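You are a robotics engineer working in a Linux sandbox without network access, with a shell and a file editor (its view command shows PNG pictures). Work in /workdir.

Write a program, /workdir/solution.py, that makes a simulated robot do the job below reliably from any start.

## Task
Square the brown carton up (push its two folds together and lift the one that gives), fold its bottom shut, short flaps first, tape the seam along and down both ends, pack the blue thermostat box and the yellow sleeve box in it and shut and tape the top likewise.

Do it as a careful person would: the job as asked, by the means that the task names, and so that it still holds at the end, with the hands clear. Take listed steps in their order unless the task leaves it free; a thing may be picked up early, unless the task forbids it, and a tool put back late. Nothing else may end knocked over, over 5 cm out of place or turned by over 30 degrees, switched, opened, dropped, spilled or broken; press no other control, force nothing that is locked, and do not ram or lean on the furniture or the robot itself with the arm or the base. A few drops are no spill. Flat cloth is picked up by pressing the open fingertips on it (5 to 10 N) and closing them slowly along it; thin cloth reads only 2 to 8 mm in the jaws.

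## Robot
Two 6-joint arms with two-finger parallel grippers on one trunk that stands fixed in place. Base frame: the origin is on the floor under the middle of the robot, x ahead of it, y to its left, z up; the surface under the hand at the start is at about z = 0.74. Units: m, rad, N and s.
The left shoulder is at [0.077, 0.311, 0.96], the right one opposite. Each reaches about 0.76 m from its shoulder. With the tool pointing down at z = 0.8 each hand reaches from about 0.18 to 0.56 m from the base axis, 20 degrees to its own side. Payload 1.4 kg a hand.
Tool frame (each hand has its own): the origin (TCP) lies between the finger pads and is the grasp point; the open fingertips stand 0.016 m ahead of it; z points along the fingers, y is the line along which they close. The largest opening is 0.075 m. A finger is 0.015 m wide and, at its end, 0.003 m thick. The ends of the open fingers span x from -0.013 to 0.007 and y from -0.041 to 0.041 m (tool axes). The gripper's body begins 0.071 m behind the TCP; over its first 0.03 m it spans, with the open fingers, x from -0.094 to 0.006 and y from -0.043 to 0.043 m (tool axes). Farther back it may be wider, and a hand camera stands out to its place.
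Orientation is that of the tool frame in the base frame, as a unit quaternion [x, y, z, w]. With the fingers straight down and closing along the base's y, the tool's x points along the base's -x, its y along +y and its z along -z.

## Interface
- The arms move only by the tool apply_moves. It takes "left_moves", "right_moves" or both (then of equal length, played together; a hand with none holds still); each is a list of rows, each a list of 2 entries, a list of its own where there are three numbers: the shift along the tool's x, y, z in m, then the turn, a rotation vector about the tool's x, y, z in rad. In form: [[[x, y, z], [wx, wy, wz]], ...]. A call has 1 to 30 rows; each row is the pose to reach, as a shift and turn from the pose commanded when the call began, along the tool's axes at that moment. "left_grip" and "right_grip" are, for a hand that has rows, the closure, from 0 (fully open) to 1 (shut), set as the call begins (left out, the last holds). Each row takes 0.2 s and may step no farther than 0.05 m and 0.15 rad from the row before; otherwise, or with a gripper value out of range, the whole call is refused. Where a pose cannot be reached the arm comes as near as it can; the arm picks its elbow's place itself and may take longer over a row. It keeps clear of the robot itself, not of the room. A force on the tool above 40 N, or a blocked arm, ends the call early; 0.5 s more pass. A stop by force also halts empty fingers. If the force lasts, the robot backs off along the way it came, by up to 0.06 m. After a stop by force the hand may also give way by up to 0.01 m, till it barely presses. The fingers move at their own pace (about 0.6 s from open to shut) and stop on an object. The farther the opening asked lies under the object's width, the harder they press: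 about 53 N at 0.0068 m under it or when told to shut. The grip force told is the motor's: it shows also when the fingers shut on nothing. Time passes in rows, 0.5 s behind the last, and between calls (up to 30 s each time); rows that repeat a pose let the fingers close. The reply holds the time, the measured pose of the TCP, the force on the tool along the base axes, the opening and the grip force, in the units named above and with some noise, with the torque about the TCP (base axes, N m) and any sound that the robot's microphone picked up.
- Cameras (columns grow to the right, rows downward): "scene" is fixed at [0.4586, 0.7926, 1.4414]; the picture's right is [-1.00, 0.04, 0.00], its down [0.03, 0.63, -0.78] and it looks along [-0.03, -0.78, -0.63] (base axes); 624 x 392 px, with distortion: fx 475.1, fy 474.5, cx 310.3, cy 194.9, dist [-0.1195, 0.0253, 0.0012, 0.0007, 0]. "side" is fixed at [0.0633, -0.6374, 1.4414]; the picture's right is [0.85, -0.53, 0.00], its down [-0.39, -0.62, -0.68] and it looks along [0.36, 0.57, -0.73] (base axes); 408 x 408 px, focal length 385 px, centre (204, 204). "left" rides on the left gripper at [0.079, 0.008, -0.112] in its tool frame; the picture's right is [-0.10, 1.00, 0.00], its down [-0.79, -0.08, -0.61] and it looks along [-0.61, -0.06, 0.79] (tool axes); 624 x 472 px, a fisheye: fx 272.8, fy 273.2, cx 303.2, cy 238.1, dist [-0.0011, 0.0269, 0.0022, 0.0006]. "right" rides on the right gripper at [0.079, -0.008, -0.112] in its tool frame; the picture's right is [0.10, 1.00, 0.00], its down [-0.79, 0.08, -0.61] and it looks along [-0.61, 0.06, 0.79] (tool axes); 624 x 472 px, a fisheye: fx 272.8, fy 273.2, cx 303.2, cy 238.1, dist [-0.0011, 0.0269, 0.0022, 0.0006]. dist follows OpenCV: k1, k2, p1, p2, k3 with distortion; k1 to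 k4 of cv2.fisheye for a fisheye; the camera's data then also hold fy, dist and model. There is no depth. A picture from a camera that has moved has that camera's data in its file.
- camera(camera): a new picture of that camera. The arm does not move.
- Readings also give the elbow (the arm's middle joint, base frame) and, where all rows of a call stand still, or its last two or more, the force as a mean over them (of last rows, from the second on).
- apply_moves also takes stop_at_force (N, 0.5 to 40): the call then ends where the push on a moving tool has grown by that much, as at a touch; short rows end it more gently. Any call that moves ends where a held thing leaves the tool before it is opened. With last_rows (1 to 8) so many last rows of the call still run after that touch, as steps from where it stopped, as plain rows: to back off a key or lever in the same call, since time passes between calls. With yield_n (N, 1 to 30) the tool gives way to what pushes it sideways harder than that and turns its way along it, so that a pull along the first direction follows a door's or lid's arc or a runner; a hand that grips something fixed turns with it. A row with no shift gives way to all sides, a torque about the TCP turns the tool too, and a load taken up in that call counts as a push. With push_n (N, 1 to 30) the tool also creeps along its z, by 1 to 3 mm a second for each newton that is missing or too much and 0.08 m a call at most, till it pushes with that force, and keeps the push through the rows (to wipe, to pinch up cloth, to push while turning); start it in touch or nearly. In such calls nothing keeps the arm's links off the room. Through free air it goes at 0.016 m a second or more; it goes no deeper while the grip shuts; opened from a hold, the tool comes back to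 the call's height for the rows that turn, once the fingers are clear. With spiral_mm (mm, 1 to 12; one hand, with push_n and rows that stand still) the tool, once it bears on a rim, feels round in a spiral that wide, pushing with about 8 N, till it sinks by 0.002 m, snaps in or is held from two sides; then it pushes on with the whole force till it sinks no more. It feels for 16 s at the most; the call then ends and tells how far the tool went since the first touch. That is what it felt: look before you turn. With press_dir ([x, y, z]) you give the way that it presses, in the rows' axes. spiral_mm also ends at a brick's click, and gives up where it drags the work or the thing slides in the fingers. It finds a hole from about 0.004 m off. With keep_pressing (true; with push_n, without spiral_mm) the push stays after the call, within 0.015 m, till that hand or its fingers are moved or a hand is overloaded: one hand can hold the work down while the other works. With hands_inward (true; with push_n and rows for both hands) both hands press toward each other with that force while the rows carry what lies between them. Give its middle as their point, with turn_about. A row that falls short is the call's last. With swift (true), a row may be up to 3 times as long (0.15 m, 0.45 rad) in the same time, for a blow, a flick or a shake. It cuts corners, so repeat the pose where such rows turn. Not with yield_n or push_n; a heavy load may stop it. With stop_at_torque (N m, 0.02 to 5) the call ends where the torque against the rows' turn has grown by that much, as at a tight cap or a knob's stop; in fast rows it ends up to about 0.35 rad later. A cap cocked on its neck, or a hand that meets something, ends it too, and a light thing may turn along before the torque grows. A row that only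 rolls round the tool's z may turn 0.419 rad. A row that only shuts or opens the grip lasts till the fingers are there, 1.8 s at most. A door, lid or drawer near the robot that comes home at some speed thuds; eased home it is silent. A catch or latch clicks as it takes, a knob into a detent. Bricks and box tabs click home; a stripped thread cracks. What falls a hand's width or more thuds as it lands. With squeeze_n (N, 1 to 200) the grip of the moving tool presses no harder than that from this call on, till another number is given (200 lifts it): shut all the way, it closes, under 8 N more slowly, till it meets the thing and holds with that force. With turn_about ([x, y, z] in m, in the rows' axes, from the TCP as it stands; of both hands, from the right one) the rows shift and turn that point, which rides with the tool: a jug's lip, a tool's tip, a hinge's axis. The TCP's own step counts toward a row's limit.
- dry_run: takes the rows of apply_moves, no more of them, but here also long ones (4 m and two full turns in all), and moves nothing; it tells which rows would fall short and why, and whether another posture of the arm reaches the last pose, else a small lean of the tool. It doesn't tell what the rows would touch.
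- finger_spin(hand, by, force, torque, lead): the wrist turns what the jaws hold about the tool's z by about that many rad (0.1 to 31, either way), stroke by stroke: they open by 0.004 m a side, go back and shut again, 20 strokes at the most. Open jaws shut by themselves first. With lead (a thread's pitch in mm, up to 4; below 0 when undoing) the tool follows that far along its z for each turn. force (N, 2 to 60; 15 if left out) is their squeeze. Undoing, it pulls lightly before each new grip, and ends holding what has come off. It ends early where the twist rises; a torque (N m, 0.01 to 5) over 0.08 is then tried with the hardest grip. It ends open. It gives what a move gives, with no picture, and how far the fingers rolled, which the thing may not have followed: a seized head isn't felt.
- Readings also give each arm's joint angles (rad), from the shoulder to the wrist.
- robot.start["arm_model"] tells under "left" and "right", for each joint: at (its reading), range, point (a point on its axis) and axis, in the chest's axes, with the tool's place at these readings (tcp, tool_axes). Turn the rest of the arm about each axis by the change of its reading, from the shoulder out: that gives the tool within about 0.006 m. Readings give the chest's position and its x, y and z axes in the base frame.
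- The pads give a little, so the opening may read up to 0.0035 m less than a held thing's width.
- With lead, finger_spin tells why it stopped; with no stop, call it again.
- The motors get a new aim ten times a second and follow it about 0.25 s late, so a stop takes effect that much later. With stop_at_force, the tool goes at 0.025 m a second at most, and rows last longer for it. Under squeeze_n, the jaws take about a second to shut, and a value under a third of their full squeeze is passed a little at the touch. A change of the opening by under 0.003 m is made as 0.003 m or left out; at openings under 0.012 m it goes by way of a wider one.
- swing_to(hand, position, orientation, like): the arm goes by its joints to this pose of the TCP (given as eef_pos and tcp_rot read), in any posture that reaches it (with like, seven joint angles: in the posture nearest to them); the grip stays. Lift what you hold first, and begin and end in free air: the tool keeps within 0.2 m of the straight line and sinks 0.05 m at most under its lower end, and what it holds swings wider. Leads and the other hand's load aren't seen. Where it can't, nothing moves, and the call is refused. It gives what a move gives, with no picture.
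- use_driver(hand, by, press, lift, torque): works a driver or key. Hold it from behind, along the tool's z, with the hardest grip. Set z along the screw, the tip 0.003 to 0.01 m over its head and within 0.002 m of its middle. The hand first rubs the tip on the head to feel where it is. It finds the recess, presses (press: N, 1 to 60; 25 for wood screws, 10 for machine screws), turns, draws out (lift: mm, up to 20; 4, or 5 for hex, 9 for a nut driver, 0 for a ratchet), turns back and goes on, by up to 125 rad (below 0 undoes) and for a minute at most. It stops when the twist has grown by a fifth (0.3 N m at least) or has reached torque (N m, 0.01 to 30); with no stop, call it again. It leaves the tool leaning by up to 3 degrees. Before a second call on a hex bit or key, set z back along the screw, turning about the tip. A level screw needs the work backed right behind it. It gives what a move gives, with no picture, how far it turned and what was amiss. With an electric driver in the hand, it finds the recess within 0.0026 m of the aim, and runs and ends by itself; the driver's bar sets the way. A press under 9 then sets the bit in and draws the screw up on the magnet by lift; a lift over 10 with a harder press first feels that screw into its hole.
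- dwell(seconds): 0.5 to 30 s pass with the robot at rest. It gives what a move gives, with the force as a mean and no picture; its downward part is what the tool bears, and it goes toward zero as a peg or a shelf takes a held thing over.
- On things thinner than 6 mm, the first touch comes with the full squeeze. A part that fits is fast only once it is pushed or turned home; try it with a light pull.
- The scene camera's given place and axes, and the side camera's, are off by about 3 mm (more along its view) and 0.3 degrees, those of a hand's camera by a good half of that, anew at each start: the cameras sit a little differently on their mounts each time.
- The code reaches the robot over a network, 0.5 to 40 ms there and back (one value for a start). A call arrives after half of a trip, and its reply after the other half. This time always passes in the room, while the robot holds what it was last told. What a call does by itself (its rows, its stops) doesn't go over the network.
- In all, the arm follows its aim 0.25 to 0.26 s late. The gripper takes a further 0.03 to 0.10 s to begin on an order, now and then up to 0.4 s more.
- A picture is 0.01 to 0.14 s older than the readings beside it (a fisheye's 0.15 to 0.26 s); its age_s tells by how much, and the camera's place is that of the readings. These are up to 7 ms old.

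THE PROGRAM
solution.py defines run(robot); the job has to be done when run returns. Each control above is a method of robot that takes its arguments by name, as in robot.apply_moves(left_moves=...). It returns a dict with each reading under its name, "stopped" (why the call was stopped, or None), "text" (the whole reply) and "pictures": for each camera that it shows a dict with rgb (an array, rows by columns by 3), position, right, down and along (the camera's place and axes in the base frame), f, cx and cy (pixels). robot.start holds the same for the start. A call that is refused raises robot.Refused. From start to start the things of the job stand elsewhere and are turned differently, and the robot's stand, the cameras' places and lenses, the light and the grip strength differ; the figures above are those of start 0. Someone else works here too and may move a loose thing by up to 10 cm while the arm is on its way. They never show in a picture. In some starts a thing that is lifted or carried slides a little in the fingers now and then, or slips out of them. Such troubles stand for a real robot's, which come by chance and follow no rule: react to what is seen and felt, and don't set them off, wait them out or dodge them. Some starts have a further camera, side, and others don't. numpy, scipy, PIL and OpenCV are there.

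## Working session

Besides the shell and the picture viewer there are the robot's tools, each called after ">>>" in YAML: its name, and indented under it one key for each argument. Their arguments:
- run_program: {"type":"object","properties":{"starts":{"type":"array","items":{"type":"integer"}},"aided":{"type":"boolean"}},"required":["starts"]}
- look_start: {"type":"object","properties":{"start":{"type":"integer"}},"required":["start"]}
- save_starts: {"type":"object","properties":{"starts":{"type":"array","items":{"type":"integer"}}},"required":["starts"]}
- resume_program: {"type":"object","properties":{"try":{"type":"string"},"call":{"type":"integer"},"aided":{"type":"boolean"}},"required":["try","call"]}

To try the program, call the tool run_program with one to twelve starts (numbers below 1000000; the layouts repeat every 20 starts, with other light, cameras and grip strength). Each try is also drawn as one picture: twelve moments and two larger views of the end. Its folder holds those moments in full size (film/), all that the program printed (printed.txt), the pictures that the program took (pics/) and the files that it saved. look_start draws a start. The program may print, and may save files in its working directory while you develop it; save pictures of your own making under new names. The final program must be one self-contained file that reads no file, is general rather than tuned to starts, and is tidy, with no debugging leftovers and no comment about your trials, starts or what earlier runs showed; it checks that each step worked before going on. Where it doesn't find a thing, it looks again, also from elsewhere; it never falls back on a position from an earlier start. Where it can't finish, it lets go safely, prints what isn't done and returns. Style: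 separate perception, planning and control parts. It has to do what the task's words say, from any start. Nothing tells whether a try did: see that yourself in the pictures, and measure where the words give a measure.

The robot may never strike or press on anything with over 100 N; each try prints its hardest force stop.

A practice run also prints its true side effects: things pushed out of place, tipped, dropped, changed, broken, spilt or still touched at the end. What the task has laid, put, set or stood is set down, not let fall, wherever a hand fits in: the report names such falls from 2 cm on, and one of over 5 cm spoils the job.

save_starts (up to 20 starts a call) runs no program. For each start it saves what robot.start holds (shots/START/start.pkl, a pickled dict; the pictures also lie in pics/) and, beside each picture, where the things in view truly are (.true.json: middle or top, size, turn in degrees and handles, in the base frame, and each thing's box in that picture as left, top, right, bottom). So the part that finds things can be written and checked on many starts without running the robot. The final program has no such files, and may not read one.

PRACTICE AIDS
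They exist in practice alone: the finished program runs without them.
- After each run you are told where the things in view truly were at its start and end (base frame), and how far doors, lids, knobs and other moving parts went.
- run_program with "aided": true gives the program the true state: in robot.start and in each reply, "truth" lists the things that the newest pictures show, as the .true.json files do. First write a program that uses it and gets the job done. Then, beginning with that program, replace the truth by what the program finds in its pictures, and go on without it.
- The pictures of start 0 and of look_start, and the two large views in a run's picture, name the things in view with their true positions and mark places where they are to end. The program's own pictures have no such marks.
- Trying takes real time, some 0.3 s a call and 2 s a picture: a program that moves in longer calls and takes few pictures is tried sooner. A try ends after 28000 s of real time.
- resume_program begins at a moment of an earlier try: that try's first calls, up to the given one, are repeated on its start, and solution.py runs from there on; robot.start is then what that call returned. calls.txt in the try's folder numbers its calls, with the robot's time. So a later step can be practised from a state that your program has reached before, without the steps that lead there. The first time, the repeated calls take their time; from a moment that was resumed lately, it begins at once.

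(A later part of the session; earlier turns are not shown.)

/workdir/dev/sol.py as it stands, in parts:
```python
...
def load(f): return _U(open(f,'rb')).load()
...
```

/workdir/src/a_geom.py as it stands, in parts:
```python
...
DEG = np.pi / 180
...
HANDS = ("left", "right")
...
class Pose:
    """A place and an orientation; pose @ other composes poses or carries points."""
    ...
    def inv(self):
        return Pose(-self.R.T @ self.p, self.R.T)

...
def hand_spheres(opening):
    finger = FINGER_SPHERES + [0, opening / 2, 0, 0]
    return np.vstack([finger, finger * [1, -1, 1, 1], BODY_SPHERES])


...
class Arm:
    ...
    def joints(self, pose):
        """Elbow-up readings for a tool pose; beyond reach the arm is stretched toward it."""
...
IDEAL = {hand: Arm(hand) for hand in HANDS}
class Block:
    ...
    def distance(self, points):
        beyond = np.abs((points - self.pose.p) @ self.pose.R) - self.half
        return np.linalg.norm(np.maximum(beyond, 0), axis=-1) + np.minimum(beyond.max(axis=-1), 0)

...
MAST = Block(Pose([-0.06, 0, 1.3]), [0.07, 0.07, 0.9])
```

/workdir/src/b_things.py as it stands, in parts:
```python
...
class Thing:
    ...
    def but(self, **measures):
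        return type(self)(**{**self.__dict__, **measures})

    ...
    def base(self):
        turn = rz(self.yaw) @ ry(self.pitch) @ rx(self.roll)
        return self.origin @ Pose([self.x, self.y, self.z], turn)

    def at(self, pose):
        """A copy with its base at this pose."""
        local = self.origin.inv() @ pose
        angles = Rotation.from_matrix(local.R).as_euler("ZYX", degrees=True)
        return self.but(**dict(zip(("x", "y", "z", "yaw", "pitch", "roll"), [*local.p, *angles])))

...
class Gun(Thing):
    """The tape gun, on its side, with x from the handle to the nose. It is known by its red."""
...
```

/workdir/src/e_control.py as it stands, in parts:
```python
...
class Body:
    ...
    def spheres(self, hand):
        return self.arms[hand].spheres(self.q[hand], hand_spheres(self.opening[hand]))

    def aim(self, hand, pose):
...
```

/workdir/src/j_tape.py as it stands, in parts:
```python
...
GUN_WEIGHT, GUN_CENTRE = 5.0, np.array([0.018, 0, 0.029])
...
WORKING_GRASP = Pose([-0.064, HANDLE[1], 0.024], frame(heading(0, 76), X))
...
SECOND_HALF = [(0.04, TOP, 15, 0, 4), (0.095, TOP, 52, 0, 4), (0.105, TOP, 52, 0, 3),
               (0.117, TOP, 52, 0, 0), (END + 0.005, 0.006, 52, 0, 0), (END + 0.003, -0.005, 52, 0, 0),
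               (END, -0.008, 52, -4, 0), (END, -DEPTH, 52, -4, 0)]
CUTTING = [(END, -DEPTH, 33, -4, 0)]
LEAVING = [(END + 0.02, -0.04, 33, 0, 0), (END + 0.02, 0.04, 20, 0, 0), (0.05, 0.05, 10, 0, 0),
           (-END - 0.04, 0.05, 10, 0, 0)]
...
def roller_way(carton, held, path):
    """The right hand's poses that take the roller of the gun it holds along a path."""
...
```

```bash
cd /workdir && cat src/z_dev.py dev/build.sh dev/lg dev/sp dev/mock3.py dev/mock_extra.py
```

```text
# ---- development harness
import pickle as _pk, time as _time, traceback as _tb, os as _os
np.set_printoptions(precision=3, suppress=True, linewidth=170, legacy='1.25')
_LOG = open('log.txt', 'w'); _JL = open('joints.txt', 'w'); _D = dict(k=0, truth={}, fresh=set(), t0=_time.time(), nfit=0, clock=0)
def log(*a): print(*[round(x, 3) if isinstance(x, float) else x for x in a], file=_LOG, flush=True)
class _Robot:
    def __init__(s, r): s._r = r; s.Refused = r.Refused; s.start = r.start; _note(r.start)
    def __getattr__(s, name):
        def call(**a):
            _D['k'] += 1; r = getattr(s._r, name)(**a)
            if name != 'camera': _D['fresh'] = set(); _D['clock'] = r.get('clock', 0)
            else: r['pictures'][a['camera']]['call'] = _D['k']
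            _note(r); return r
        return call
def _note(r):
    for t in r.get('truth') or []:
        n = t['name'].replace('brown carton ', ''); _D['truth'][n] = t; _D['fresh'].add(n)
def log_move(body, rows, r):
    o = f" [{_D['k']}] t={r.get('clock', 0):.0f}"
    for h in rows:
        a, m = body.aims[h], body.readings[h]
        if h + '_moment' in r and 'mock' not in _os.getcwd(): print(_D['k'], int(h == 'right'), int(bool(body.carried[h])), *IDEAL[h].joints(a), *body.q[h], *r[h + '_wrist_force'], *r[h + '_moment'], file=_JL, flush=True)
        o += f" {h[0]} {body.pose(h).p} e{np.round((m.p - a.p) * 1e3)} {a.apart(m)[1]:.1f}d F{np.round(r[h + '_wrist_force'])} w{body.opening[h]:.3f}"
    log(o)
    extra = [l for l in r['text'].split('\n') if l and not l.startswith(('clock', 'left_', 'right_', 'chest', 'left joints', 'right joints'))]
    if extra: log('   TEXT', str(extra)[:200])
def _true(thing):
    T, F = _D['truth'], _D['fresh']
    if thing.name != 'carton':
        n = 'red tape gun' if thing.name == 'tape gun' else thing.name
        if n not in F: return ''
        t = T[n]; c = thing.base @ (Z * t['size'][2] / 2); o = f"err {np.round((c - t['centre']) * 1e3)} yaw {wrap(thing.base.yaw - t['yaw'], 180):.1f} tilt {t['tilt']}"
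        if 'handles' in t: o += f" handle {np.round((thing.base @ [-.0933, -.017, .029] - t['handles'][0]) * 1e3)}"
        return o
    W = {k: w.p for k, (_, w) in thing.walls().items()}; o = ''
    for n in ('brown carton', 'back wall', 'left wall', 'right wall'):
        if n in F:
            c = np.array(T[n]['centre']); k = min(W, key=lambda k: np.linalg.norm(W[k] - c)); o += f" {k[0]}{np.round((W[k] - c) * 1e3).astype(int)}"
    return o + ' | ' + ' '.join('%s=%.0f' % (''.join(w[0] for w in k.split()), T[k]['now']) for k in sorted(F) if 'now' in T[k] and (abs(T[k]['now']) > 4 and k not in ('back wall', 'right wall')))
def tell(tag='', cam='scene'):
    if 'mock' in _os.getcwd(): return
    _D['robot'].camera(camera=cam); T, F = _D['truth'], _D['fresh']; c = T.get('brown carton', {}) if 'brown carton' in F else {}
    log(f"T [{_D['k']}] {tag}", c.get('centre'), c.get('yaw'), c.get('tilt'), ' '.join('%s=%.0f' % (''.join(w[0] for w in k.split()), T[k]['now']) for k in sorted(F) if 'now' in T[k] and (abs(T[k]['now']) > 2.5 and k not in ('back wall',))))
def tell_gun(carton, stage):
    if 'mock' in _os.getcwd(): return
    tell(stage); T = _D['truth']; t = T['red tape gun']
    if 'red tape gun' not in _D['fresh']: return
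    c = np.array(t['centre']); d = c - t['handles'][0]; Q = Q0 = carton.rim.R @ rx(-stage[2]) @ NOSE_DOWN
    for _ in range(3): Q = from_rotvec(np.cross(unit(Q @ [.0933, .017, 0]), unit(d))) @ Q
    w = [np.array(T[k]['centre']) for k in ('left wall', 'right wall')]; m = carton.rim.inv() @ np.mean(w, axis=0)
    log('   roller', np.round((carton.rim.inv() @ (c + Q @ [.1415, -.05, 0])) * 1e3), 'tilt', np.round(carton.rim.R.T @ to_rotvec(Q @ Q0.T) / DEG, 1), 'carton', np.round((m + Z * HEIGHT / 2) * 1e3))
def log_fit(fit):
    t = fit.thing; _D['nfit'] += 1
    log(f"# [{_D['k']}] fit{_D['nfit']} {t.name[:6]} q={fit.quality:.2f}", ' '.join(f"{p.name[:2]}{m}/{s}" for p, m, s in zip(fit.pictures, fit.match, fit.seen)),
        ' '.join(f"{k}={getattr(t, k):.3f}" if k in 'xyz' else f"{k}={getattr(t, k):.0f}" for k in fit.names), f"sd{max(fit.errors.get('x', 0), fit.errors.get('y', 0)) * 1e3:.1f}", _true(t))
    pics = [dict(name=p.name, data={k: v for k, v in p.data.items() if k != 'rgb'}, camera=p.camera, doubt=p.doubt, spheres=p.spheres, screens=p.screens, usable=np.packbits(p.usable > .5)) for p in fit.pictures]
    _dump(dict(thing=t, guess=fit.guess, doubts=dict(zip(fit.names, fit.scale)), pics=pics, cameras=fit.cameras, truth={k: _D['truth'][k] for k in _D['fresh']}), 'fit%d.pkl' % _D['nfit'])
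class _P(_pk.Pickler):
    def persistent_id(s, o):
        if isinstance(o, _Robot): return 'robot'
        if isinstance(o, type) and globals().get(o.__name__) is o and o.__module__ == Pose.__module__: return o.__name__
        if o is IDEAL['left']: return 'left'
        if o is IDEAL['right']: return 'right'
class _U(_pk.Unpickler):
    def persistent_load(s, n): return _D.get('robot') if n == 'robot' else IDEAL[n] if n in IDEAL else globals()[n]
def _dump(o, f):
    with open(f, 'wb') as h: _P(h).dump(o)
def run(robot):
    robot = _D['robot'] = _Robot(robot); first = 0
    if RESUME:
        r = robot._r.dwell(seconds=0.5); q = np.delete(r['left_joint angles'] + r['right_joint angles'], [2, 9]); first = RESUME[1]
        cell, _D['k'], _D['truth'] = min((_U(open('/workdir/runs/%s/step%d.pkl' % (d, first), 'rb')).load() for d in RESUME[0]),
                                         key=lambda c: np.abs(np.r_[c[0].body.q['left'], c[0].body.q['right']] - q).sum()); _D['k'] += 1
        cell.__dict__ = {**Cell(_pk.load(open('/workdir/shots/0/start.pkl', 'rb')) and type('R', (), dict(start=_pk.load(open('/workdir/shots/0/start.pkl', 'rb'))))).__dict__, **cell.__dict__}
    else: cell = Cell(robot)
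    for i, step in enumerate(STEPS + [None]):
        if i < first: continue
        _dump((cell, _D['k'], _D['truth']), 'step%d.pkl' % i)
        log(f"== step {i} {getattr(step, '__name__', 'end')} at call {_D['k']} t={_D['clock']:.0f} real={_time.time() - _D['t0']:.0f}")
        if step is None or i == LAST: break
        try: do_step(cell, step) if 'do_step' in globals() else step(cell)
        except Exception as e:
            log('!!', repr(e), '' if isinstance(e, Trouble) else _tb.format_exc()); print('failed in', step.__name__, repr(e)[:100]); break
    if 'mock' not in _os.getcwd():
        for c in ('scene', 'left', 'right'): robot.camera(camera=c)
#!/bin/bash
# build.sh [last step or -] [step rundirs...]  -> development build (resumes at that step in whichever run matches)
cd /workdir; L=${1:--}; [ "$L" = - ] && L=None; S=$2; shift; shift
( cat src/[a-z]_*.py; echo "LAST=$L"; if [ -n "$S" ]; then echo "RESUME=('$*'.split(),$S)"; for d in $*; do echo $d $(grep "== step $S " runs/$d/log.txt) >&2; done; else echo "RESUME=None"; fi ) > solution.py
#!/bin/bash
# lg RUNDIR [from step] [regex]
sed -n "/== step ${2:-0} /,\$p" /workdir/runs/$1/log.txt | grep -E "${3:-.}" | cut -c1-${W:-190}
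#!/bin/bash
rm -f /workdir/v/a.png; ( echo "exec(open('/workdir/dev/sol.py').read())"; cat ) > /tmp/s2.py; OMP_NUM_THREADS=1 python3 /tmp/s2.py "$@"
"""offline check of planning: perfect arms, perfect sight.  mock3.py STARTS"""
import sys,pickle,numpy as np,os,json,time
from scipy.spatial.transform import Rotation as Rot
L=json.load(open('/workdir/dev/layouts.json')); src=open('/workdir/solution.py').read()
def one(a):
    d=f'/tmp/mock/{a}'; os.system(f'rm -rf {d}'); os.makedirs(d); os.chdir(d)
    ns={}; exec(compile(src,'/workdir/solution.py','exec'),ns); ns['RESUME']=None; Pose=ns['Pose']; lay=L[str(a)]; cellbox=[]; low={}
    class M:
        class Refused(Exception): pass
        def __init__(s):
            s.start=pickle.load(open(f'/workdir/shots/{a}/start.pkl','rb')); s.cur={k:v for k,v in s.start.items() if k!='pictures'}; s.cur.update(text='heard: rip snap',stopped=None)
        def apply_moves(s,**k):
            Q={}
            for h in('left','right'):
                Q[h]=np.delete(s.cur[h+'_joint angles'],2)[None]
                if h+'_moves' in k:
                    P=Pose(s.cur[h+'_eef_pos'],Rot.from_quat(s.cur[h+'_tcp_rot']).as_matrix()); W=[P@Pose(d,Rot.from_rotvec(w).as_matrix()) for d,w in k[h+'_moves']]
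                    for u,v in zip([P]+W,W):
                        dd,aa=u.apart(v); assert dd<.05 and aa<8.59,('row',dd,aa)
                    Q[h]=np.array([ns['IDEAL'][h].joints(x) for x in W]); q=Q[h][-1]; P=W[-1]; m=ns['joint_margin'](Q[h]).min(); low['margin']=min(low.get('margin',(9,)),(round(m,2),ns['_D']['k']))
                    s.cur[h+'_eef_pos']=list(P.p); s.cur[h+'_tcp_rot']=Rot.from_matrix(P.R).as_quat().tolist(); s.cur[h+'_joint angles']=[q[0],q[1],0,*q[2:]]
                    if h+'_grip' in k:
                        w=.075*(1-k[h+'_grip'])
                        if w<.01 and cellbox:
                            c=cellbox[0]
                            if c.held[h]: w=s.cur[h+'_gripper_width']
                            elif s.cur[h+'_gripper_width']>.02:
                                for n,t in c.things.items():
                                    if min(b.distance(P.p) for b in t.solids())<.003: w=max(w,.054 if 'box' in n else .022 if 'gun' in n else .003)
                        s.cur[h+'_gripper_width']=w
                    s.cur['clock']+=.2*len(W)*(h=='left' or 'left_moves' not in k)
            if cellbox:
                c=cellbox[0]; S={}
                for h in Q:
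                    r=c.room(h,[n for n in c.things if n!='leaflet'],alone=True); r.blocks=c.things['leaflet'].solids() if 'leaflet' in c.things else []
                    low['fixed']=min(low.get('fixed',(9,)),(round(r.gap(Q[h],0).min(),3),ns['_D']['k'],h)); S[h]=r.arm.spheres(Q[h],r.tool_spheres)
                (A,ra),(B,rb)=S.values(); low['arms']=min(low.get('arms',(9,)),(round((np.linalg.norm(A[:,:,None]-B[:,None],axis=-1)-ra[:,None]-rb).min(),3),ns['_D']['k']))
            s.cur['clock']+=.5; return dict(s.cur)
        def camera(s,camera): return dict(pictures={camera:{}})
        def dwell(s,seconds): return dict(s.cur)
    def put(cell,n,t): x,y,yaw=lay[n]; cell.things[n]=t.but(x=x,y=y,yaw=yaw)
    def survey(cell): cellbox.append(cell); put(cell,'carton',ns['FLAT']); put(cell,'leaflet',ns['Leaflet']())
    def calibrate(cell):
        if os.environ.get('CAL'):
          for h in ('right','left'):
            cell.rest(ns['OTHER'][h]); P,_=ns['viewpoints'](cell.room(h),cell.eyes.mounts[h],cell.things['carton'].pose.p,far=.45 if h=='left' else .36,steepness=32); ns['log']('views',len(P))
            for q in ns['spread_out'](P,cell.body.q[h],5): cell.travel(h,q)
    def find_things(cell):
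        put(cell,'tape gun',ns['Gun']()); cell.unknown=[]
        for n,c in ns['BOXES'].items(): put(cell,n,ns['Box'](name=n,colour=c))
    ns['STEPS'][:3]=[survey,calibrate,find_things]; C=ns['Cell']
    C.look=lambda s,name,*a,**k: s.things[name]; C.measure=lambda s,t,*a,**k: t[0]; C.seek=C.measure; ns['Eyes'].take=lambda s,*n:[]
    ns['feel_and_look']=lambda cell,h,*a,**k: cell.held[h]
    if os.path.exists('/workdir/dev/mock_extra.py'): exec(open('/workdir/dev/mock_extra.py').read(),ns)
    t=time.time(); ns['run'](M()); print('start',a,ns['_D']['k'],'calls',round(ns['_D']['clock']),'s robot',round(time.time()-t),'s cpu',low,flush=True)
if __name__=='__main__':
    import multiprocessing as mp
    A=sys.argv[1:] if sys.argv[1]!='all' else range(20)
    with mp.Pool(2,maxtasksperchild=1) as p: p.map(one,A,1)
_true_up=true_up
def true_up(cell):
    look=Cell.look; n=[0]
    def fake(s,name,*a,**k):
        n[0]+=1
        if n[0]>1: s.things[name]=s.things[name].sheared(90.,'far')
        return s.things[name]
    Cell.look=fake; _true_up(cell); Cell.look=look
def pinch_card(cell,hand): cell.body.grip([hand],1); cell.engaged.add(hand); return True
_D['truth']={n:0 for n in BOXES}
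```

```bash
cd /workdir && cat src/c_see.py; cat dev/sol.py
```

```text
# ---------------------------------------------------------------------------------------------
# Perception
# ---------------------------------------------------------------------------------------------

def ramp(value, low, high):
    return np.clip((value - low) / (high - low), 0, 1)


def smooth(image, sigma):
    return cv2.GaussianBlur(image, (0, 0), sigma)


def lookup(image, uv):
    """An image's values at pixel positions (..., 2), interpolated; 0 outside of it."""
    flat = np.asarray(uv, np.float32).reshape(-1, 2)
    count = len(flat)
    flat = np.pad(flat, ((0, -count % 256 + 256), (0, 0))).reshape(-1, 256, 2)
    values = cv2.remap(image, flat, None, cv2.INTER_LINEAR)
    return values.ravel()[:count].reshape(np.shape(uv)[:-1])


def cast(origin, rays, blocks):
    """How far each ray runs to the first block; infinity where it meets none."""
    reach = np.full(rays.shape[:-1], np.inf)
    for block in blocks:
        local = rays @ block.pose.R + 1e-12
        middle = ((block.pose.p - origin) @ block.pose.R) / local
        half = block.half / np.abs(local)
        enter, leave = (middle - half).max(axis=-1), (middle + half).min(axis=-1)
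        reach = np.where((enter < leave) & (enter > 0), np.minimum(reach, enter), reach)
    return reach


FINGER_HULL = np.array([
    (x, y, z) for x, thickness, z in ((0.007, 0.003, 0.016), (-0.01, 0.003, 0.016),
                                      (0.007, 0.02, -0.03), (0.007, 0.032, -0.06),
                                      (0.007, 0.032, -0.075), (-0.094, 0.032, -0.055))
    for y in (0, thickness)])
HOUSING_HULL = np.array([(x, y, z) for x in (0.012, -0.094) for y in (-0.05, 0.05)
                         for z in (-0.066, -0.11, -0.2)])


class Picture:
    """A picture with its lens, the camera's pose and how well that is known (m, degrees).

    'spheres' (centres, radii) and 'screens' (blocks) are what may stand in the way of the view.
    """

    def __init__(self, name, data, camera, doubt, spheres):
        self.name, self.camera, self.doubt = name, camera, doubt
        self.spheres, self.screens = spheres, []
        self.data = data #dev
        self.fisheye = data.get("model") == "fisheye"
        self.focal = np.array([data["f"], data.get("fy") or data["f"]], float)
        self.middle = np.array([data["cx"], data["cy"]], float)
        self.dist = np.zeros(5) if data.get("dist") is None else np.array(data["dist"], float)
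        self.rgb = smooth(np.asarray(data["rgb"], np.float32), 0.6)
        rows, columns = np.indices(self.rgb.shape[:2])
        self.usable = np.ones(rows.shape, np.float32)
        if self.fisheye:
            self.usable[np.hypot(columns - self.middle[0], rows - self.middle[1]) > 305] = 0
        self.maps = {}
        self._balance()

    def _balance(self):
        """Colour as warmth (red over blue) and greenness, both nought for the picture's greys."""
        r, g, b = np.log(np.moveaxis(self.rgb, -1, 0) + 4)
        warm, green = r - b, g - (r + b) / 2
        self.light = self.rgb.max(axis=-1)
        grey = (np.abs(warm) < 0.25) & (np.abs(green) < 0.06) & (np.abs(self.light - 140) < 100)
        if grey.sum() > 2000:
            warm, green = warm - np.median(warm[grey]), green - np.median(green[grey])
        self.warm, self.green = warm, green

    def hide(self, points, border=5):
        """Marks the outline round these points as not to be used."""
        outline = cv2.convexHull(self.project(points).round().astype(np.int32))
        cv2.fillConvexPoly(self.usable, outline, 0)
        cv2.polylines(self.usable, [outline], True, 0, 2 * border)

    def hide_gripper(self, tool, opening):
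        self.hide(tool @ HOUSING_HULL)
        for side in (1, -1):
            self.hide(tool @ ((FINGER_HULL + Y * opening / 2) * [1, side, 1]))

    def project(self, points, camera=None):
        camera = camera or self.camera
        x, y, z = np.moveaxis((points - camera.p) @ camera.R, -1, 0)
        k = self.dist
        if self.fisheye:
            radius = np.hypot(x, y) + 1e-12
            angle = np.minimum(np.arctan2(radius, z), 1.6)
            scale = angle * np.polyval([*k[3::-1], 1], angle ** 2) / radius
            return self.middle + self.focal * np.stack([x * scale, y * scale], axis=-1)
        x, y = x / np.maximum(z, 1e-3), y / np.maximum(z, 1e-3)
        return self.middle + self.focal * self._distort(np.stack([x, y], axis=-1))

    def _distort(self, xy):
        k, (x, y) = self.dist, np.moveaxis(xy, -1, 0)
        r2 = np.minimum(x * x + y * y, 1.2)
        gain = 1 + r2 * (k[0] + r2 * (k[1] + r2 * k[4]))
        return np.stack([x * gain + 2 * k[2] * x * y + k[3] * (r2 + 2 * x * x),
                         y * gain + k[2] * (r2 + 2 * y * y) + 2 * k[3] * x * y], axis=-1)

    def rays(self, uv, camera=None):
        seen = (np.asarray(uv, float) - self.middle) / self.focal
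        if self.fisheye:
            angle = radius = np.linalg.norm(seen, axis=-1, keepdims=True) + 1e-12
            for _ in range(6):
                angle = radius / np.polyval([*self.dist[3::-1], 1], angle ** 2)
            local = np.concatenate([seen / radius * np.sin(angle), np.cos(angle)], axis=-1)
        else:
            xy = seen
            for _ in range(8):
                xy = xy + seen - self._distort(xy)
            local = unit(np.concatenate([xy, np.ones_like(xy[..., :1])], axis=-1))
        return local @ (camera or self.camera).R.T

    def clear_view(self, points, camera=None):
        """Whether these points are in the picture with nothing before them."""
        camera = camera or self.camera
        distance = np.linalg.norm(points - camera.p, axis=-1)
        rays = unit(points - camera.p)
        clear = lookup(self.usable, self.project(points, camera)) > 0.99
        clear &= cast(camera.p, rays, [SHELF, MAST] + self.screens) > distance
        centres, radii = self.spheres[0] - camera.p, self.spheres[1] + 0.008
        along = rays @ centres.T
        hit = ((centres ** 2).sum(axis=-1) - along ** 2 < radii ** 2) & (along > 0)
        return clear & ~(hit & (along < distance[..., None] + radii)).any(axis=-1)

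    def on_level(self, uv, height):
        """Where the rays through these pixels meet a level plane, 2 m away at the most."""
        rays = self.rays(uv)
        drop = np.maximum(self.camera.p[2] - height, 0.05)
        return self.camera.p + rays * np.minimum(drop / np.maximum(-rays[..., 2], 1e-3), 2)[..., None]

    def evidence(self, colour):
        """For each pixel 1 if it has the colour, -1 if not, 0 if it shows something known."""
        rows, columns = np.indices(self.usable.shape)[:, 2::4, 2::4]
        clear = self.clear_view(self.on_level(np.stack([columns, rows], axis=-1), TABLE))
        return (2 * self.map(colour) - 1) * cv2.resize(np.float32(clear), self.usable.shape[::-1])

    def map(self, colour):
        """For each pixel, how much it looks like this colour, from 0 to 1."""
        if colour not in self.maps:
            self.maps[colour] = COLOURS[colour](self).astype(np.float32)
        return self.maps[colour]


def card_colour(p):
    return ramp(p.warm, 0.17, 0.37) * ramp(np.abs(p.green - 0.045), 0.2, 0.12)


def red_colour(p):
    return ramp(-p.green, 0.1, 0.26) * ramp(p.warm, 0.15, 0.3)


def tape_colour(p):
    return ramp(p.warm, 0.66, 0.86) * ramp(p.green, 0.0, 0.07)


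def filled(colour):
    """A colour map with the white labels inside its patches filled in."""
    mask = cv2.dilate((colour > 0.5).astype(np.uint8), np.ones((3, 3)))
    hulls = np.zeros_like(mask)
    for contour in cv2.findContours(mask, cv2.RETR_EXTERNAL, cv2.CHAIN_APPROX_SIMPLE)[0]:
        cv2.fillConvexPoly(hulls, cv2.convexHull(contour), 1)
    return np.maximum(colour, cv2.erode(hulls, np.ones((3, 3))))


def blue_colour(p):
    return filled(ramp(-p.warm, 0.18, 0.45) * ramp(np.abs(p.green), 0.25, 0.15) * (p.light > 30))


def yellow_colour(p):
    return filled(ramp(p.warm, 0.18, 0.45) * ramp(p.green / np.maximum(p.warm, 0.3), 0.2, 0.27))


COLOURS = {"card": card_colour, "red": red_colour, "tape": tape_colour, "blue": blue_colour,
           "yellow": yellow_colour}
EDGE_SPACING = 7.0


def outline(picture, camera, blocks):
    """Samples of the blocks' common outline: block numbers, points in the blocks' own frames,
    and the directions, square to the line of sight, that lead out of the outline."""
    numbers, spots, outward = [], [], []
    for number, block in enumerate(blocks):
        eye = block.pose.inv() @ camera.p
        for axis in range(3):
            i, j = (axis + 1) % 3, (axis + 2) % 3
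            for a, b in ((1, 1), (1, -1), (-1, 1), (-1, -1)):
                if (a * eye[i] > block.half[i]) == (b * eye[j] > block.half[j]):
                    continue
                middle, along = np.zeros(3), np.eye(3)[axis]
                middle[[i, j]] = a * block.half[i], b * block.half[j]
                ends = unit([middle - eye + along * block.half[axis] * s for s in (1, -1)])
                count = int(np.linalg.norm(ends[0] - ends[1]) * picture.focal[0] / EDGE_SPACING)
                normal = unit(np.cross(along, middle - eye))
                normal = block.pose.R @ normal * np.sign(normal @ middle)
                for share in (np.arange(count) + 0.5) / max(count, 1):
                    numbers.append(number)
                    spots.append(middle + along * block.half[axis] * (2 * share - 1))
                    outward.append(normal)
    numbers, spots = np.array(numbers, int), np.reshape(spots, (-1, 3))
    outward = np.reshape(outward, (-1, 3))
    points = place_spots(blocks, numbers, spots)
    keep = picture.clear_view(points, camera)
    for pixels in (0.2, 3.0):
        beside = unit(points - camera.p) + outward * pixels / picture.focal[0]
        keep &= np.isinf(cast(camera.p, beside, blocks))
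    return numbers[keep], spots[keep], outward[keep]


def place_spots(blocks, numbers, spots):
    origins = np.array([block.pose.p for block in blocks])[numbers]
    rotations = np.array([block.pose.R for block in blocks])[numbers]
    return origins + np.einsum("nij,nj->ni", rotations, spots)


def find_edges(picture, camera, colour, points, outward, reach):
    """Looks along the outward directions for where the colour ends. Returns the normals, in the
    camera's frame, of the planes of sight through the edges, and which of them were found."""
    depth = 4
    steps = np.arange(-reach - depth, reach + depth + 1) / picture.focal[0]
    sight = unit(points - camera.p)
    uv = picture.project(camera.p + sight[:, None] + outward[:, None] * steps[:, None], camera)
    profile, usable = lookup(picture.map(colour), uv), lookup(picture.usable, uv) > 0.99
    windows = np.lib.stride_tricks.sliding_window_view(profile, 2 * depth + 1, axis=1)
    whole = np.lib.stride_tricks.sliding_window_view(usable, 2 * depth + 1, axis=1).all(axis=-1)
    drop = (windows[..., :depth].mean(axis=-1) - windows[..., depth + 1:].mean(axis=-1)) * whole
    offsets = np.arange(-reach, reach + 1)
    best = np.argmax(drop - 0.25 * np.abs(offsets) / reach, axis=1)
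    rows = np.arange(len(best))
    window = windows[rows, best]
    inner, outer = window[:, :2].mean(axis=1), window[:, -2:].mean(axis=1)
    share = np.clip((window - outer[:, None]) / np.maximum(inner - outer, 0.2)[:, None], 0, 1)
    angle = (offsets[best] + share.sum(axis=1) - depth - 0.5) / picture.focal[0]
    return unit(outward - sight * angle[:, None]) @ camera.R, drop[rows, best] > 0.5


class Fit:
    """Fits a thing's outline to pictures. 'doubts' names the measures that may change, and by how
    much; each camera may shift within its own doubt.

    Afterward: thing, cameras, errors (of the measures), for each picture the edge samples that are
    'seen' and that 'match' an edge of the thing's colour, and the 'quality', their ratio over all.
    """

    EDGE_NOISE = 2.5
    further_doubts = ()

    def __init__(self, thing, doubts, pictures, reaches=(16, 10, 6, 4)):
        self.guess, self.names, self.pictures = thing, list(doubts), pictures
        self.scale = np.concatenate([list(doubts.values()), self.further_doubts]
                                    + [np.repeat(p.doubt, 3) for p in pictures])
        state = np.zeros(len(self.scale))
        for reach in reaches:
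            edges = self._measure(state, reach)
            state = self._solve(state, edges, reach)
        self.thing, self.cameras = self._thing(state), self._cameras(state)
        errors = np.sqrt(np.diag(np.linalg.inv(self.information))) * self.scale
        self.errors = dict(zip(self.names, errors))
        misses = self._misses(self.thing.blocks(), self.cameras, edges)
        self.match = np.array([(np.abs(miss) < 2.5).sum() for miss in misses])
        self.quality = self.match.sum() / max(self.seen.sum(), 1)

    def _thing(self, state):
        return self.guess.but(**{name: getattr(self.guess, name) + change
                                 for name, change in zip(self.names, state * self.scale)})

    def _mounted_cameras(self, further):
        return [picture.camera for picture in self.pictures]

    def _cameras(self, state):
        further, shifts = np.split((state * self.scale)[len(self.names):],
                                   [len(self.further_doubts)])
        return [nudged(camera, shift)
                for camera, shift in zip(self._mounted_cameras(further), shifts.reshape(-1, 6))]

    def _measure(self, state, reach):
        blocks, edges, seen = self._thing(state).blocks(), [], []
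        for picture, camera in zip(self.pictures, self._cameras(state)):
            numbers, spots, outward = outline(picture, camera, blocks)
            points = place_spots(blocks, numbers, spots)
            planes, found = find_edges(picture, camera, self.guess.colour, points, outward, reach)
            edges.append((numbers[found], spots[found], planes[found]))
            seen.append(len(found))
        self.seen = np.array(seen)
        return edges

    def _misses(self, blocks, cameras, edges):
        """For each picture, how many pixels each sample lies off its edge."""
        return [(unit(place_spots(blocks, numbers, spots) - camera.p) @ camera.R * planes).sum(axis=1)
                * picture.focal[0]
                for picture, camera, (numbers, spots, planes) in zip(self.pictures, cameras, edges)]

    def _solve(self, state, edges, reach):
        blocks, cameras = self._thing(state).blocks(), self._cameras(state)
        misses, slopes = np.concatenate(self._misses(blocks, cameras, edges)), []
        for k, varied in enumerate(state + np.eye(len(state)) * 0.01):
            scene = (self._thing(varied).blocks(), cameras) if k < len(self.names) else (
                blocks, self._cameras(varied))
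            slopes.append((np.concatenate(self._misses(*scene, edges)) - misses) / 0.01)
        slopes, change = np.array(slopes), np.zeros(len(state))
        for width in np.geomspace(2 * reach, max(reach / 3, 1.5), 8):
            weights = 1 / (1 + ((misses + change @ slopes) / width) ** 2) ** 2
            weighted = slopes * weights / self.EDGE_NOISE ** 2
            self.information = weighted @ slopes.T + np.eye(len(state))
            change = -np.linalg.solve(self.information, weighted @ misses + state)
        return state + change


class Calibration(Fit):
    """A fit that also finds one arm's errors, from its camera's pictures in several postures.
    Afterward 'arm' is the arm as it truly stands."""

    further_doubts = ARM_DOUBTS

    def __init__(self, hand, thing, doubts, pictures):
        self.hand = hand
        super().__init__(thing, doubts, pictures, (44, 30, 18, 10, 6, 4))

    def _mounted_cameras(self, further):
        self.arm = Arm(self.hand, further)
        return [self.arm.camera(p.joints, p.mount) if p.name == self.hand else p.camera
                for p in self.pictures]


def search(thing, pictures, distance=np.inf, turn=180.0):
    """Finds where on the table, within a distance and a turn of its present place, the thing best
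    covers pixels of its colour. Returns it and the share of its probes that agree, per picture."""
    points, signs = thing.probes()
    maps = [picture.evidence(thing.colour) for picture in pictures]
    rng = np.random.default_rng(0)

    def offsets(yaws):
        return points @ np.swapaxes(rz(yaws), -1, -2) + Z * TABLE

    def allowed(places):
        x, y, yaw = places.T
        return places[(np.hypot(x - thing.x, y - thing.y) <= distance) & (np.abs(x - 0.52) < 0.36)
                      & (np.abs(y + 0.2) < 0.62) & (np.abs(wrap(yaw - thing.yaw)) <= turn)]

    def agreement(places):
        world = offsets(places[:, 2]) + (places * [1, 1, 0])[:, None]
        return np.array([(lookup(evidence, picture.project(world)) * signs).mean(axis=1)
                         for picture, evidence in zip(pictures, maps)])

    places = [np.array([[thing.x, thing.y, thing.yaw]])]
    for picture, evidence in zip(pictures, maps):
        pixels = np.argwhere(evidence > 0.3)[:, ::-1]
        if len(pixels):
            yaws = thing.yaw + rng.uniform(-turn, turn, 8000)
            probes = offsets(yaws)[np.arange(len(yaws)), rng.choice(np.flatnonzero(signs > 0), 8000)]
            spots = picture.on_level(rng.choice(pixels, len(yaws)), probes[:, 2]) - probes
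            places.append(allowed(np.column_stack([spots[:, :2], yaws]))[:700])
    places = np.vstack(places)
    for spread in (1, 0.6, 0.3, 0.15):
        best = places[np.argsort(-agreement(places).sum(axis=0))[:int(60 * spread)]]
        scatter = rng.normal(size=(500, 3)) * spread * [0.015, 0.015, 8]
        places = np.vstack([best, allowed(rng.choice(best, 500) + scatter)])
    scores = agreement(places)
    best = np.argmax(scores.sum(axis=0))
    return thing.but(**dict(zip(("x", "y", "yaw"), places[best]))), scores[:, best]
# loads the built solution for offline use:  exec(open('/workdir/dev/sol.py').read())
import os,pickle,glob,json,time
os.makedirs('/tmp/w',exist_ok=True); os.chdir('/tmp/w')
exec(compile(open('/workdir/solution.py').read(),'/workdir/solution.py','exec'))
_s=open('/workdir/dev/lib.py').read(); exec(_s[_s.index('def rq('):])
def log(*a): print(*a)
def load(f): return _U(open(f,'rb')).load()
def load_fit(run,n):
    d=load(f'/workdir/runs/{run}/fit{n}.pkl'); P=[]
    for m in d['pics']:
        k=m['data'].get('call',0); C=[int(l.split()[0]) for l in open(f'/workdir/runs/{run}/calls.txt') if l.strip().endswith('camera')]; F=sorted(glob.glob(f'/workdir/runs/{run}/pics/*.png'),key=lambda x:int(x.split('/')[-1].split('_')[0]))
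        f=F[len(F)-(len(C)-C.index(k))]; assert f.endswith(m['name']+'.png'),(f,k)
        p=Picture(m['name'],dict(m['data'],rgb=cv2.imread(f)[:,:,::-1]),m['camera'],m['doubt'],m['spheres']); p.screens=m['screens']; p.usable=np.unpackbits(m['usable'])[:p.usable.size].reshape(p.usable.shape).astype(np.float32); P.append(p)
    d['P']=P; return d
def show_fits(items,cols=3,scale=.8,only=None):
    ims=[]
    for run,n in items:
        d=load_fit(run,n)
        ims+=[label(draw(p,d['thing'].blocks(),c,scale,mask=False),f"{run[:3]}/{run.split('start')[1]} fit{n} {p.name}") for p,c in zip(d['P'],d['cameras']) if not only or p.name in only]
    sheet(ims,cols)

def why(rooms, ways):
    B=[]
    for h,way in ways.items():
        r=rooms[h]; q=np.array([r.arm.joints(p) for p in way]); M=np.minimum(q-JOINT_LOW,JOINT_HIGH-q); i,j=np.unravel_index(M.argmin(),M.shape)
        C,R=r.arm.spheres(q,r.tool_spheres); B.append((C,R)); o=f'{h}: margin {M.min():.2f} (pose {i} joint {j})'
        G={'shelf':SHELF.distance(C)-R,'table':C[...,2]-TABLE+.025-R}
        if r.blocks: G['blocks']=np.min([b.distance(C) for b in r.blocks],axis=0)-R
        for n,g in G.items(): i,j=np.unravel_index(g.argmin(),g.shape); o+=f' {n} {g.min():.3f} (p{i} s{j})'
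        print(o)
    if len(B)==2:
        (a,ra),(b,rb)=B; d=np.linalg.norm(a[:,:,None]-b[:,None],axis=-1)-ra[:,None]-rb; print('arms %.3f'%d.min(),np.unravel_index(d.argmin(),d.shape))
```

```bash
cd /workdir && ls runs | tail -8; W=220 dev/lg 058_start19 9; cat dev/layouts.json | python3 -c "
import json,sys
L=json.load(sys.stdin)
for k,v in L.items(): print(k, {n[:6]:[round(x,2) for x in t] for n,t in v.items()})"
```

```text
052_start19
053_start19
054_start19
055_start19
056_start19
057_start19
058_start19
059_start19
== step 9 tape_seam at call 194 t=0 real=1
# [196] fit1 tape g q=0.90 sc18/19 ri10/12 x=0.513 y=-0.572 yaw=17 sd5.0 err [-2. -0.  0.] yaw 0.3 tilt 0 handle [-2. -0.  0.]
 [197] t=296 r [ 0.516 -0.588  0.967] e[ 1.  1. -0.] 0.4d F[-2.  2. -0.] w0.029
# [200] fit2 tape g q=1.00 ri50/50 sc19/19 si22/22 x=0.515 y=-0.572 yaw=17 sd2.8 err [ 0. -0.  0.] yaw 0.2 tilt 0 handle [0. 0. 0.]
choose turn the tape gun (0.4800000000000001, -0.58, 35) 0.039
 [201] t=298 r [ 0.428 -0.616  0.828] e[ 0.  1. -0.] 0.3d F[-4.  5.  0.] w0.075
# [203] fit3 tape g q=1.00 sc5/5 ri69/69 x=0.514 y=-0.574 yaw=17 sd2.4 err [-1. -2.  0.] yaw -0.2 tilt 0 handle [-1. -1.  0.]
 [204] t=301 r [ 0.456 -0.607  0.766] e[-1.  1.  0.] 0.1d F[-4.  4.  1.] w0.075
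 [205] t=303 r [ 0.457 -0.608  0.766] e[-1.  0.  0.] 0.2d F[-1.  1.  1.] w0.022
 [206] t=306 r [ 0.438 -0.632  0.784] e[-7. -4. -4.] 3.0d F[-5.  7. -3.] w0.022
# [207] fit4 tape g q=0.91 ri43/47 x=-0.047 y=0.017 z=0.055 yaw=180 pitch=-28 roll=180 sd1.5 err [ 0. -1.  1.] yaw -0.5 tilt 1 handle [-0.  0. -1.]
 [208] t=308 r [ 0.436 -0.631  0.772] e[-6. -3. -4.] 2.6d F[-1.  1. -1.] w0.022
 [209] t=308 r [ 0.436 -0.632  0.768] e[1. 0. 1.] 0.7d F[ 6. -8.  1.] w0.022
 [210] t=310 r [ 0.435 -0.633  0.768] e[0. 0. 1.] 0.2d F[-5.  5.  1.] w0.075
 [211] t=312 r [ 0.405 -0.651  0.826] e[-3.  0. -3.] 0.5d F[ 0.  0. -3.] w0.075
# [213] fit5 tape g q=1.00 sc2/2 ri67/67 x=0.480 y=-0.581 yaw=35 sd2.4 err [-1. -0.  0.] yaw -0.1 tilt 0 handle [-0. -1.  0.]
# [215] fit6 tape g q=1.00 sc2/2 ri67/67 x=0.480 y=-0.582 yaw=35 sd2.4 err [-1. -1.  0.] yaw -0.1 tilt 0 handle [-1. -1.  0.]
 [216] t=318 r [ 0.351 -0.129  1.028] e[-0.  3.  2.] 0.6d F[4. 2. 3.] w0.075
 [218] t=324 r [ 0.295 -0.442  1.003] e[0. 1. 1.] 0.6d F[ 4. -1.  3.] w0.075
 [219] t=326 r [ 0.271 -0.471  1.001] e[ 0. -2.  1.] 0.7d F[0. 1. 1.] w0.075
 [220] t=333 l [ 0.311 -0.076  1.014] e[ 0. -2.  1.] 0.3d F[-6.  3. -1.] w0.000
# [223] fit7 carton q=0.89 sc22/23 le83/98 ri26/26 x=0.367 y=-0.079 yaw=41 wall=89 sway=1 near=39 left=90 far=39 right=90 sd2.4  n[-1  1  1] f[-1  1 -2] l[ 0  1 -1] r[ 0  1 -1] | bbf=40 fbf=40 lbf=87 lw=89 rbf=87
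 [224] t=338 l [ 0.296 -0.077  0.926] e[ -3. -23.  38.] 10.1d F[-1.  2. 31.] w0.000
# [227] fit8 carton q=0.85 sc24/25 le90/114 ri26/26 x=0.364 y=-0.076 yaw=41 wall=90 sway=1 near=90 left=90 far=90 right=90 sd2.3  n[0 3 1] f[-1  4 -2] l[-1  3 -1] r[-1  3 -1] | bbf=90 btf=6 fbf=86 lbf=90 lw=90 rbf=90
 [228] t=342 r [ 0.423 -0.643  0.832] e[-1. -1.  0.] 0.4d F[-0.  0.  2.] w0.075
# [230] fit9 tape g q=1.00 sc0/0 ri78/78 x=0.477 y=-0.582 yaw=35 sd2.4 err [-4. -1.  0.] yaw -0.2 tilt 0 handle [-4. -1.  0.]
 [231] t=345 r [ 0.433 -0.633  0.763] e[-1. -1. -0.] 0.3d F[-4.  5.  1.] w0.075
 [232] t=347 r [ 0.435 -0.633  0.764] e[-0. -1. -0.] 0.1d F[-1.  2.  1.] w0.022
 [233] t=348 r [ 0.435 -0.632  0.824] e[ -8.  -4. -11.] 3.9d F[ 0. -0. -7.] w0.022
 [234] t=356 r [ 0.535 -0.318  1.053] e[ -4.  -3. -11.] 3.0d F[ 2. -0. -3.] w0.022
 [235] t=359 r [ 0.476 -0.19   1.147] e[ -3.  -1. -20.] 5.9d F[ 4.  0. -1.] w0.022
# [236] fit10 tape g q=0.90 ri43/48 x=0.059 y=-0.017 z=0.041 yaw=-0 pitch=-14 roll=180 sd1.5 err [ 5. -1. -3.] yaw -6.6 tilt 92 handle [ 7. -1. -2.]
 [237] t=361 r [ 0.464 -0.179  1.072] e[ -5.  -1. -20.] 5.6d F[-0. -0. -0.] w0.022
T [238] (-0.1456, -0.06, 10, 0, 0) [0.307, -0.129, 0.866] -49.0 90 bbf=90 btf=6 fbf=86 lbf=90 lw=90 rbf=90 rw=90
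   roller [   4. -149.  -54.] tilt [-1.9 -1.8  0.7] carton [-2. -3.  0.]
 [239] t=365 r [ 0.446 -0.157  1.07 ] e[ 13. -18.  -4.] 8.5d F[ 4. -3. -2.] w0.022
T [240] (-0.1206, -0.06, 10, 5, 0) [0.307, -0.129, 0.866] -49.0 90 bbf=90 btf=6 fbf=86 lbf=90 lw=90 rbf=90 rw=90
   roller [   2. -125.  -56.] tilt [-2.4 -1.4  0.5] carton [-2. -3.  0.]
 [241] t=368 r [ 0.447 -0.156  1.123] e[ 15. -18.  -7.] 8.5d F[ 2. -4. -9.] w0.022
   TEXT ['heard: rip, rip']
T [242] (-0.1206, -0.005, 10, 5, 0) [0.307, -0.129, 0.866] -49.0 90 bbf=90 btf=6 fbf=86 lbf=90 lw=90 rbf=90 rw=90
   roller [   1. -123.   -3.] tilt [-2.  -1.   0.4] carton [-2. -3.  0.]
 [243] t=374 r [ 0.405 -0.107  1.134] e[ 2. -0.  4.] 0.6d F[ 5. -1.  5.] w0.022
   TEXT ['heard: rip, rip']
T [244] (0, 0.0138, -5, 1, 4) [0.308, -0.128, 0.866] -49.0 90 bbf=90 btf=7 fbf=90 lbf=90 lw=90 rbf=90 rw=90
   roller [ 5.  5. 14.] tilt [-0.5 -2.   0.2] carton [-0. -3.  1.]
 [245] t=379 l [0.361 0.019 0.93 ] e[ -5. -20.  30.] 9.7d F[ 2.  2. 20.] w0.000
 [246] t=386 r [ 0.314 -0.     1.134] e[ 3. -2.  8.] 2.0d F[ 0. -2.  4.] w0.022
   TEXT ['heard: rip, rip']
 [247] t=392 r [0.222 0.099 1.085] e[ 2. -7. -2.] 3.6d F[-1. -3.  2.] w0.022
   TEXT ['heard: rip, rip']
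 [248] t=393 r [0.216 0.107 1.082] e[ 3. -6. -2.] 3.4d F[ 1. -4. -1.] w0.022
   TEXT ['heard: rip']
T [249] (0.095, 0.0138, 52, 0, 4) [0.302, -0.133, 0.866] -49.0 90 bbf=90 fbf=90 ftf=7 lbf=90 lw=90 rbf=90 rw=90
   roller [-6. 89. 14.] tilt [-3.4  0.  -0.1] carton [-9. -3.  0.]
 [250] t=394 r [0.205 0.121 1.081] e[-5. 13. 68.] 13.0d F[ 1. -5. -5.] w0.022
   TEXT ["right hand out of reach, approached as far as the arm can: row 4 (row 4: the arm would meet the robot's body; short by 0.008 m and 0.035 rad)"]
!! Stopped('a move stopped: out of reach') 
0 {'carton': [0.39, -0.2, -0.57], 'leafle': [0.67, -0.2, -17.49], 'tape g': [0.5, -0.58, 21.19], 'blue t': [0.46, 0.1, -64.0], 'yellow': [0.58, 0.27, 14.0]}
1 {'carton': [0.36, -0.25, -21.65], 'leafle': [0.62, -0.3, -5.0], 'tape g': [0.44, -0.62, 0.99], 'blue t': [0.28, 0.01, 9.0], 'yellow': [0.54, 0.05, -23.0]}
2 {'carton': [0.47, -0.35, -3.7], 'leafle': [0.67, -0.32, -11.6], 'tape g': [0.49, -0.67, 15.25], 'blue t': [0.4, -0.07, 34.0], 'yellow': [0.58, 0.02, 80.0]}
3 {'carton': [0.41, -0.35, 3.27], 'leafle': [0.69, -0.45, 1.2], 'tape g': [0.51, -0.72, 0.14], 'blue t': [0.56, -0.06, -14.0], 'yellow': [0.39, -0.03, 112.0]}
4 {'carton': [0.32, -0.25, 5.88], 'leafle': [0.49, -0.12, 1.0], 'tape g': [0.37, -0.59, -8.73], 'blue t': [0.3, 0.03, -161.0], 'yellow': [0.37, 0.17, 172.0]}
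5 {'carton': [0.31, -0.33, 4.18], 'leafle': [0.56, -0.27, -6.9], 'tape g': [0.37, -0.63, 21.0], 'blue t': [0.45, -0.06, 109.0], 'yellow': [0.44, 0.12, 3.0]}
6 {'carton': [0.45, -0.23, 0.0], 'leafle': [0.73, -0.25, -0.77], 'tape g': [0.48, -0.59, 10.0], 'blue t': [0.52, 0.01, -16.0], 'yellow': [0.49, 0.18, 1.0]}
7 {'carton': [0.42, -0.31, 30.12], 'leafle': [0.75, -0.32, -0.78], 'tape g': [0.53, -0.68, 30.0], 'blue t': [0.63, -0.07, -34.0], 'yellow': [0.44, -0.03, 6.0]}
8 {'carton': [0.49, -0.34, 4.57], 'leafle': [0.74, -0.3, 1.25], 'tape g': [0.53, -0.65, -11.0], 'blue t': [0.46, -0.03, -123.0], 'yellow': [0.64, -0.09, -179.0]}
9 {'carton': [0.44, -0.23, 0.71], 'leafle': [0.73, -0.25, -0.91], 'tape g': [0.49, -0.59, 15.69], 'blue t': [0.43, 0.01, -180.0], 'yellow': [0.48, 0.17, 83.0]}
10 {'carton': [0.36, -0.26, 15.59], 'leafle': [0.61, -0.19, -3.0], 'tape g': [0.39, -0.52, 19.0], 'blue t': [0.45, 0.04, -178.0], 'yellow': [0.39, 0.17, 54.0]}
11 {'carton': [0.45, -0.22, -10.89], 'leafle': [0.67, -0.25, 0.0], 'tape g': [0.43, -0.59, 8.79], 'blue t': [0.56, 0.05, -148.0], 'yellow': [0.5, 0.22, 41.0]}
12 {'carton': [0.33, -0.3, -11.59], 'leafle': [0.51, -0.23, -15.0], 'tape g': [0.45, -0.58, -5.0], 'blue t': [0.28, 0.03, 143.0], 'yellow': [0.5, 0.16, -85.0]}
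13 {'carton': [0.32, -0.29, 25.52], 'leafle': [0.59, -0.22, -1.0], 'tape g': [0.46, -0.63, 15.0], 'blue t': [0.46, -0.01, -38.0], 'yellow': [0.3, 0.14, -156.0]}
14 {'carton': [0.44, -0.33, -0.0], 'leafle': [0.73, -0.35, 1.42], 'tape g': [0.49, -0.71, 15.8], 'blue t': [0.47, -0.08, -20.0], 'yellow': [0.52, 0.08, -88.0]}
15 {'carton': [0.47, -0.32, 0.89], 'leafle': [0.62, -0.26, -4.0], 'tape g': [0.46, -0.59, -2.49], 'blue t': [0.51, -0.06, 163.0], 'yellow': [0.42, 0.09, -17.0]}
16 {'carton': [0.38, -0.32, -31.22], 'leafle': [0.67, -0.24, -8.14], 'tape g': [0.47, -0.69, -5.9], 'blue t': [0.39, -0.02, 124.0], 'yellow': [0.61, 0.04, -168.0]}
17 {'carton': [0.45, -0.33, 0.0], 'leafle': [0.73, -0.35, -1.53], 'tape g': [0.49, -0.69, 10.4], 'blue t': [0.61, -0.12, -86.0], 'yellow': [0.48, 0.12, -111.0]}
18 {'carton': [0.3, -0.23, 0.0], 'leafle': [0.57, -0.25, 0.0], 'tape g': [0.34, -0.59, 3.74], 'blue t': [0.45, 0.05, -2.0], 'yellow': [0.31, 0.18, -102.0]}
19 {'carton': [0.4, -0.23, 3.05], 'leafle': [0.68, -0.11, -9.46], 'tape g': [0.52, -0.57, 17.81], 'blue t': [0.41, 0.1, -89.0], 'yellow': [0.52, 0.21, -124.0]}
```

```bash
cd /workdir && dev/build.sh - && dev/sp <<'E'
cell=load('/workdir/runs/058_start19/step9.pkl')[0]
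body=cell.body
print({h:np.round(body.arms[h].offsets/DEG,1) for h in HANDS})
carton=cell.things['carton'].but(x=.364,y=-.076,yaw=41,near=90,far=90)
held=Gun(origin=Pose()).at(WORKING_GRASP.inv())
body.carried['right']=[(GUN_WEIGHT,held.base@GUN_CENTRE)]
S=hand_spheres(.022)
for st,p in zip(SECOND_HALF+CUTTING+LEAVING,roller_way(carton,held,SECOND_HALF+CUTTING+LEAVING)):
    arm=body.arms['right']; q=arm.joints(p); C,R=arm.spheres(q,S); g=MAST.distance(C)-R
    a=body.aim('right',p); qi=IDEAL['right'].joints(a); Ci,R=IDEAL['right'].spheres(qi,S); gi=MAST.distance(Ci)-R
    print(np.round(st,3),'true %.3f s%d'%(g.min(),g.argmin()),'aim %.3f s%d'%(gi.min(),gi.argmin()),np.round(Ci[gi.argmin()],3),np.round(qi,2))
E
grep -n "250\|249" runs/058_start19/calls.txt | head; python3 - <<'E'
import pickle,numpy as np
d=pickle.load(open('/workdir/runs/059_start19/dry.pkl','rb')); print(type(d),len(d)); print(d[0] if isinstance(d,list) else list(d)[:5])
E
```

```text
{'left': array([-0.2, -0.3, -0.2, -2.9, -0.3,  0.5]), 'right': array([-0.2, -0.2,  0.7,  4.2,  1.2, -2.4])}
[ 0.04   0.014 15.     0.     4.   ] true 0.195 s14 aim 0.179 s14 [ 0.147 -0.166  1.242] [ 0.99 -0.43  2.07  0.11  1.88 -0.15]
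[ 0.095  0.014 52.     0.     4.   ] true 0.050 s40 aim 0.027 s40 [0.032 0.055 1.149] [ 1.63  0.09  1.95 -0.2   2.63 -0.54]
[ 0.105  0.014 52.     0.     3.   ] true 0.046 s40 aim 0.023 s15 [0.035 0.031 1.159] [ 1.65  0.11  1.91 -0.18  2.65 -0.54]
[ 0.117  0.014 52.     0.     0.   ] true 0.040 s15 aim 0.016 s15 [0.028 0.039 1.164] [ 1.66  0.14  1.86 -0.15  2.69 -0.58]
[ 0.126  0.006 52.     0.     0.   ] true 0.036 s15 aim 0.012 s15 [0.023 0.046 1.157] [ 1.68  0.17  1.85 -0.16  2.7  -0.57]
[ 0.124 -0.005 52.     0.     0.   ] true 0.036 s15 aim 0.013 s15 [0.024 0.045 1.146] [ 1.68  0.18  1.89 -0.21  2.7  -0.57]
[ 0.121 -0.008 52.    -4.     0.   ] true 0.038 s15 aim 0.018 s15 [0.03  0.041 1.137] [ 1.66  0.17  1.92 -0.16  2.76 -0.65]
[ 0.121 -0.06  52.    -4.     0.   ] true 0.037 s15 aim 0.017 s15 [0.029 0.042 1.084] [ 1.66  0.25  2.05 -0.36  2.76 -0.64]
[ 0.121 -0.06  33.    -4.     0.   ] true 0.081 s40 aim 0.062 s40 [0.07  0.014 1.13 ] [ 1.52 -0.05  2.15 -0.21  2.55 -0.38]
[ 0.141 -0.04  33.     0.     0.   ] true 0.069 s40 aim 0.046 s40 [0.054 0.03  1.159] [ 1.57 -0.02  2.02 -0.17  2.52 -0.26]
[ 0.141  0.04  20.     0.     0.   ] true 0.109 s15 aim 0.087 s15 [ 0.098 -0.049  1.268] [ 1.42 -0.19  1.78  0.17  2.33 -0.1 ]
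[ 0.05  0.05 10.    0.    0.  ] true 0.205 s14 aim 0.190 s14 [ 0.151 -0.179  1.286] [ 0.93 -0.41  1.88  0.19  1.8  -0.09]
[-0.161  0.05  10.     0.     0.   ] true 0.214 s5 aim 0.214 s5 [ 0.017 -0.286  1.217] [ 0.09 -0.23  1.75  0.18  0.98 -0.34]
172:172 249.8 s apply_moves
249:249 393.1 s camera
250:250 394.4 s apply_moves
<class 'list'> 260
('mast', array([ 1.56925648, -0.08160173,  1.94422801, -1.13110222,  2.22145843,
        0.12968726]), 'every row is in reach')
```

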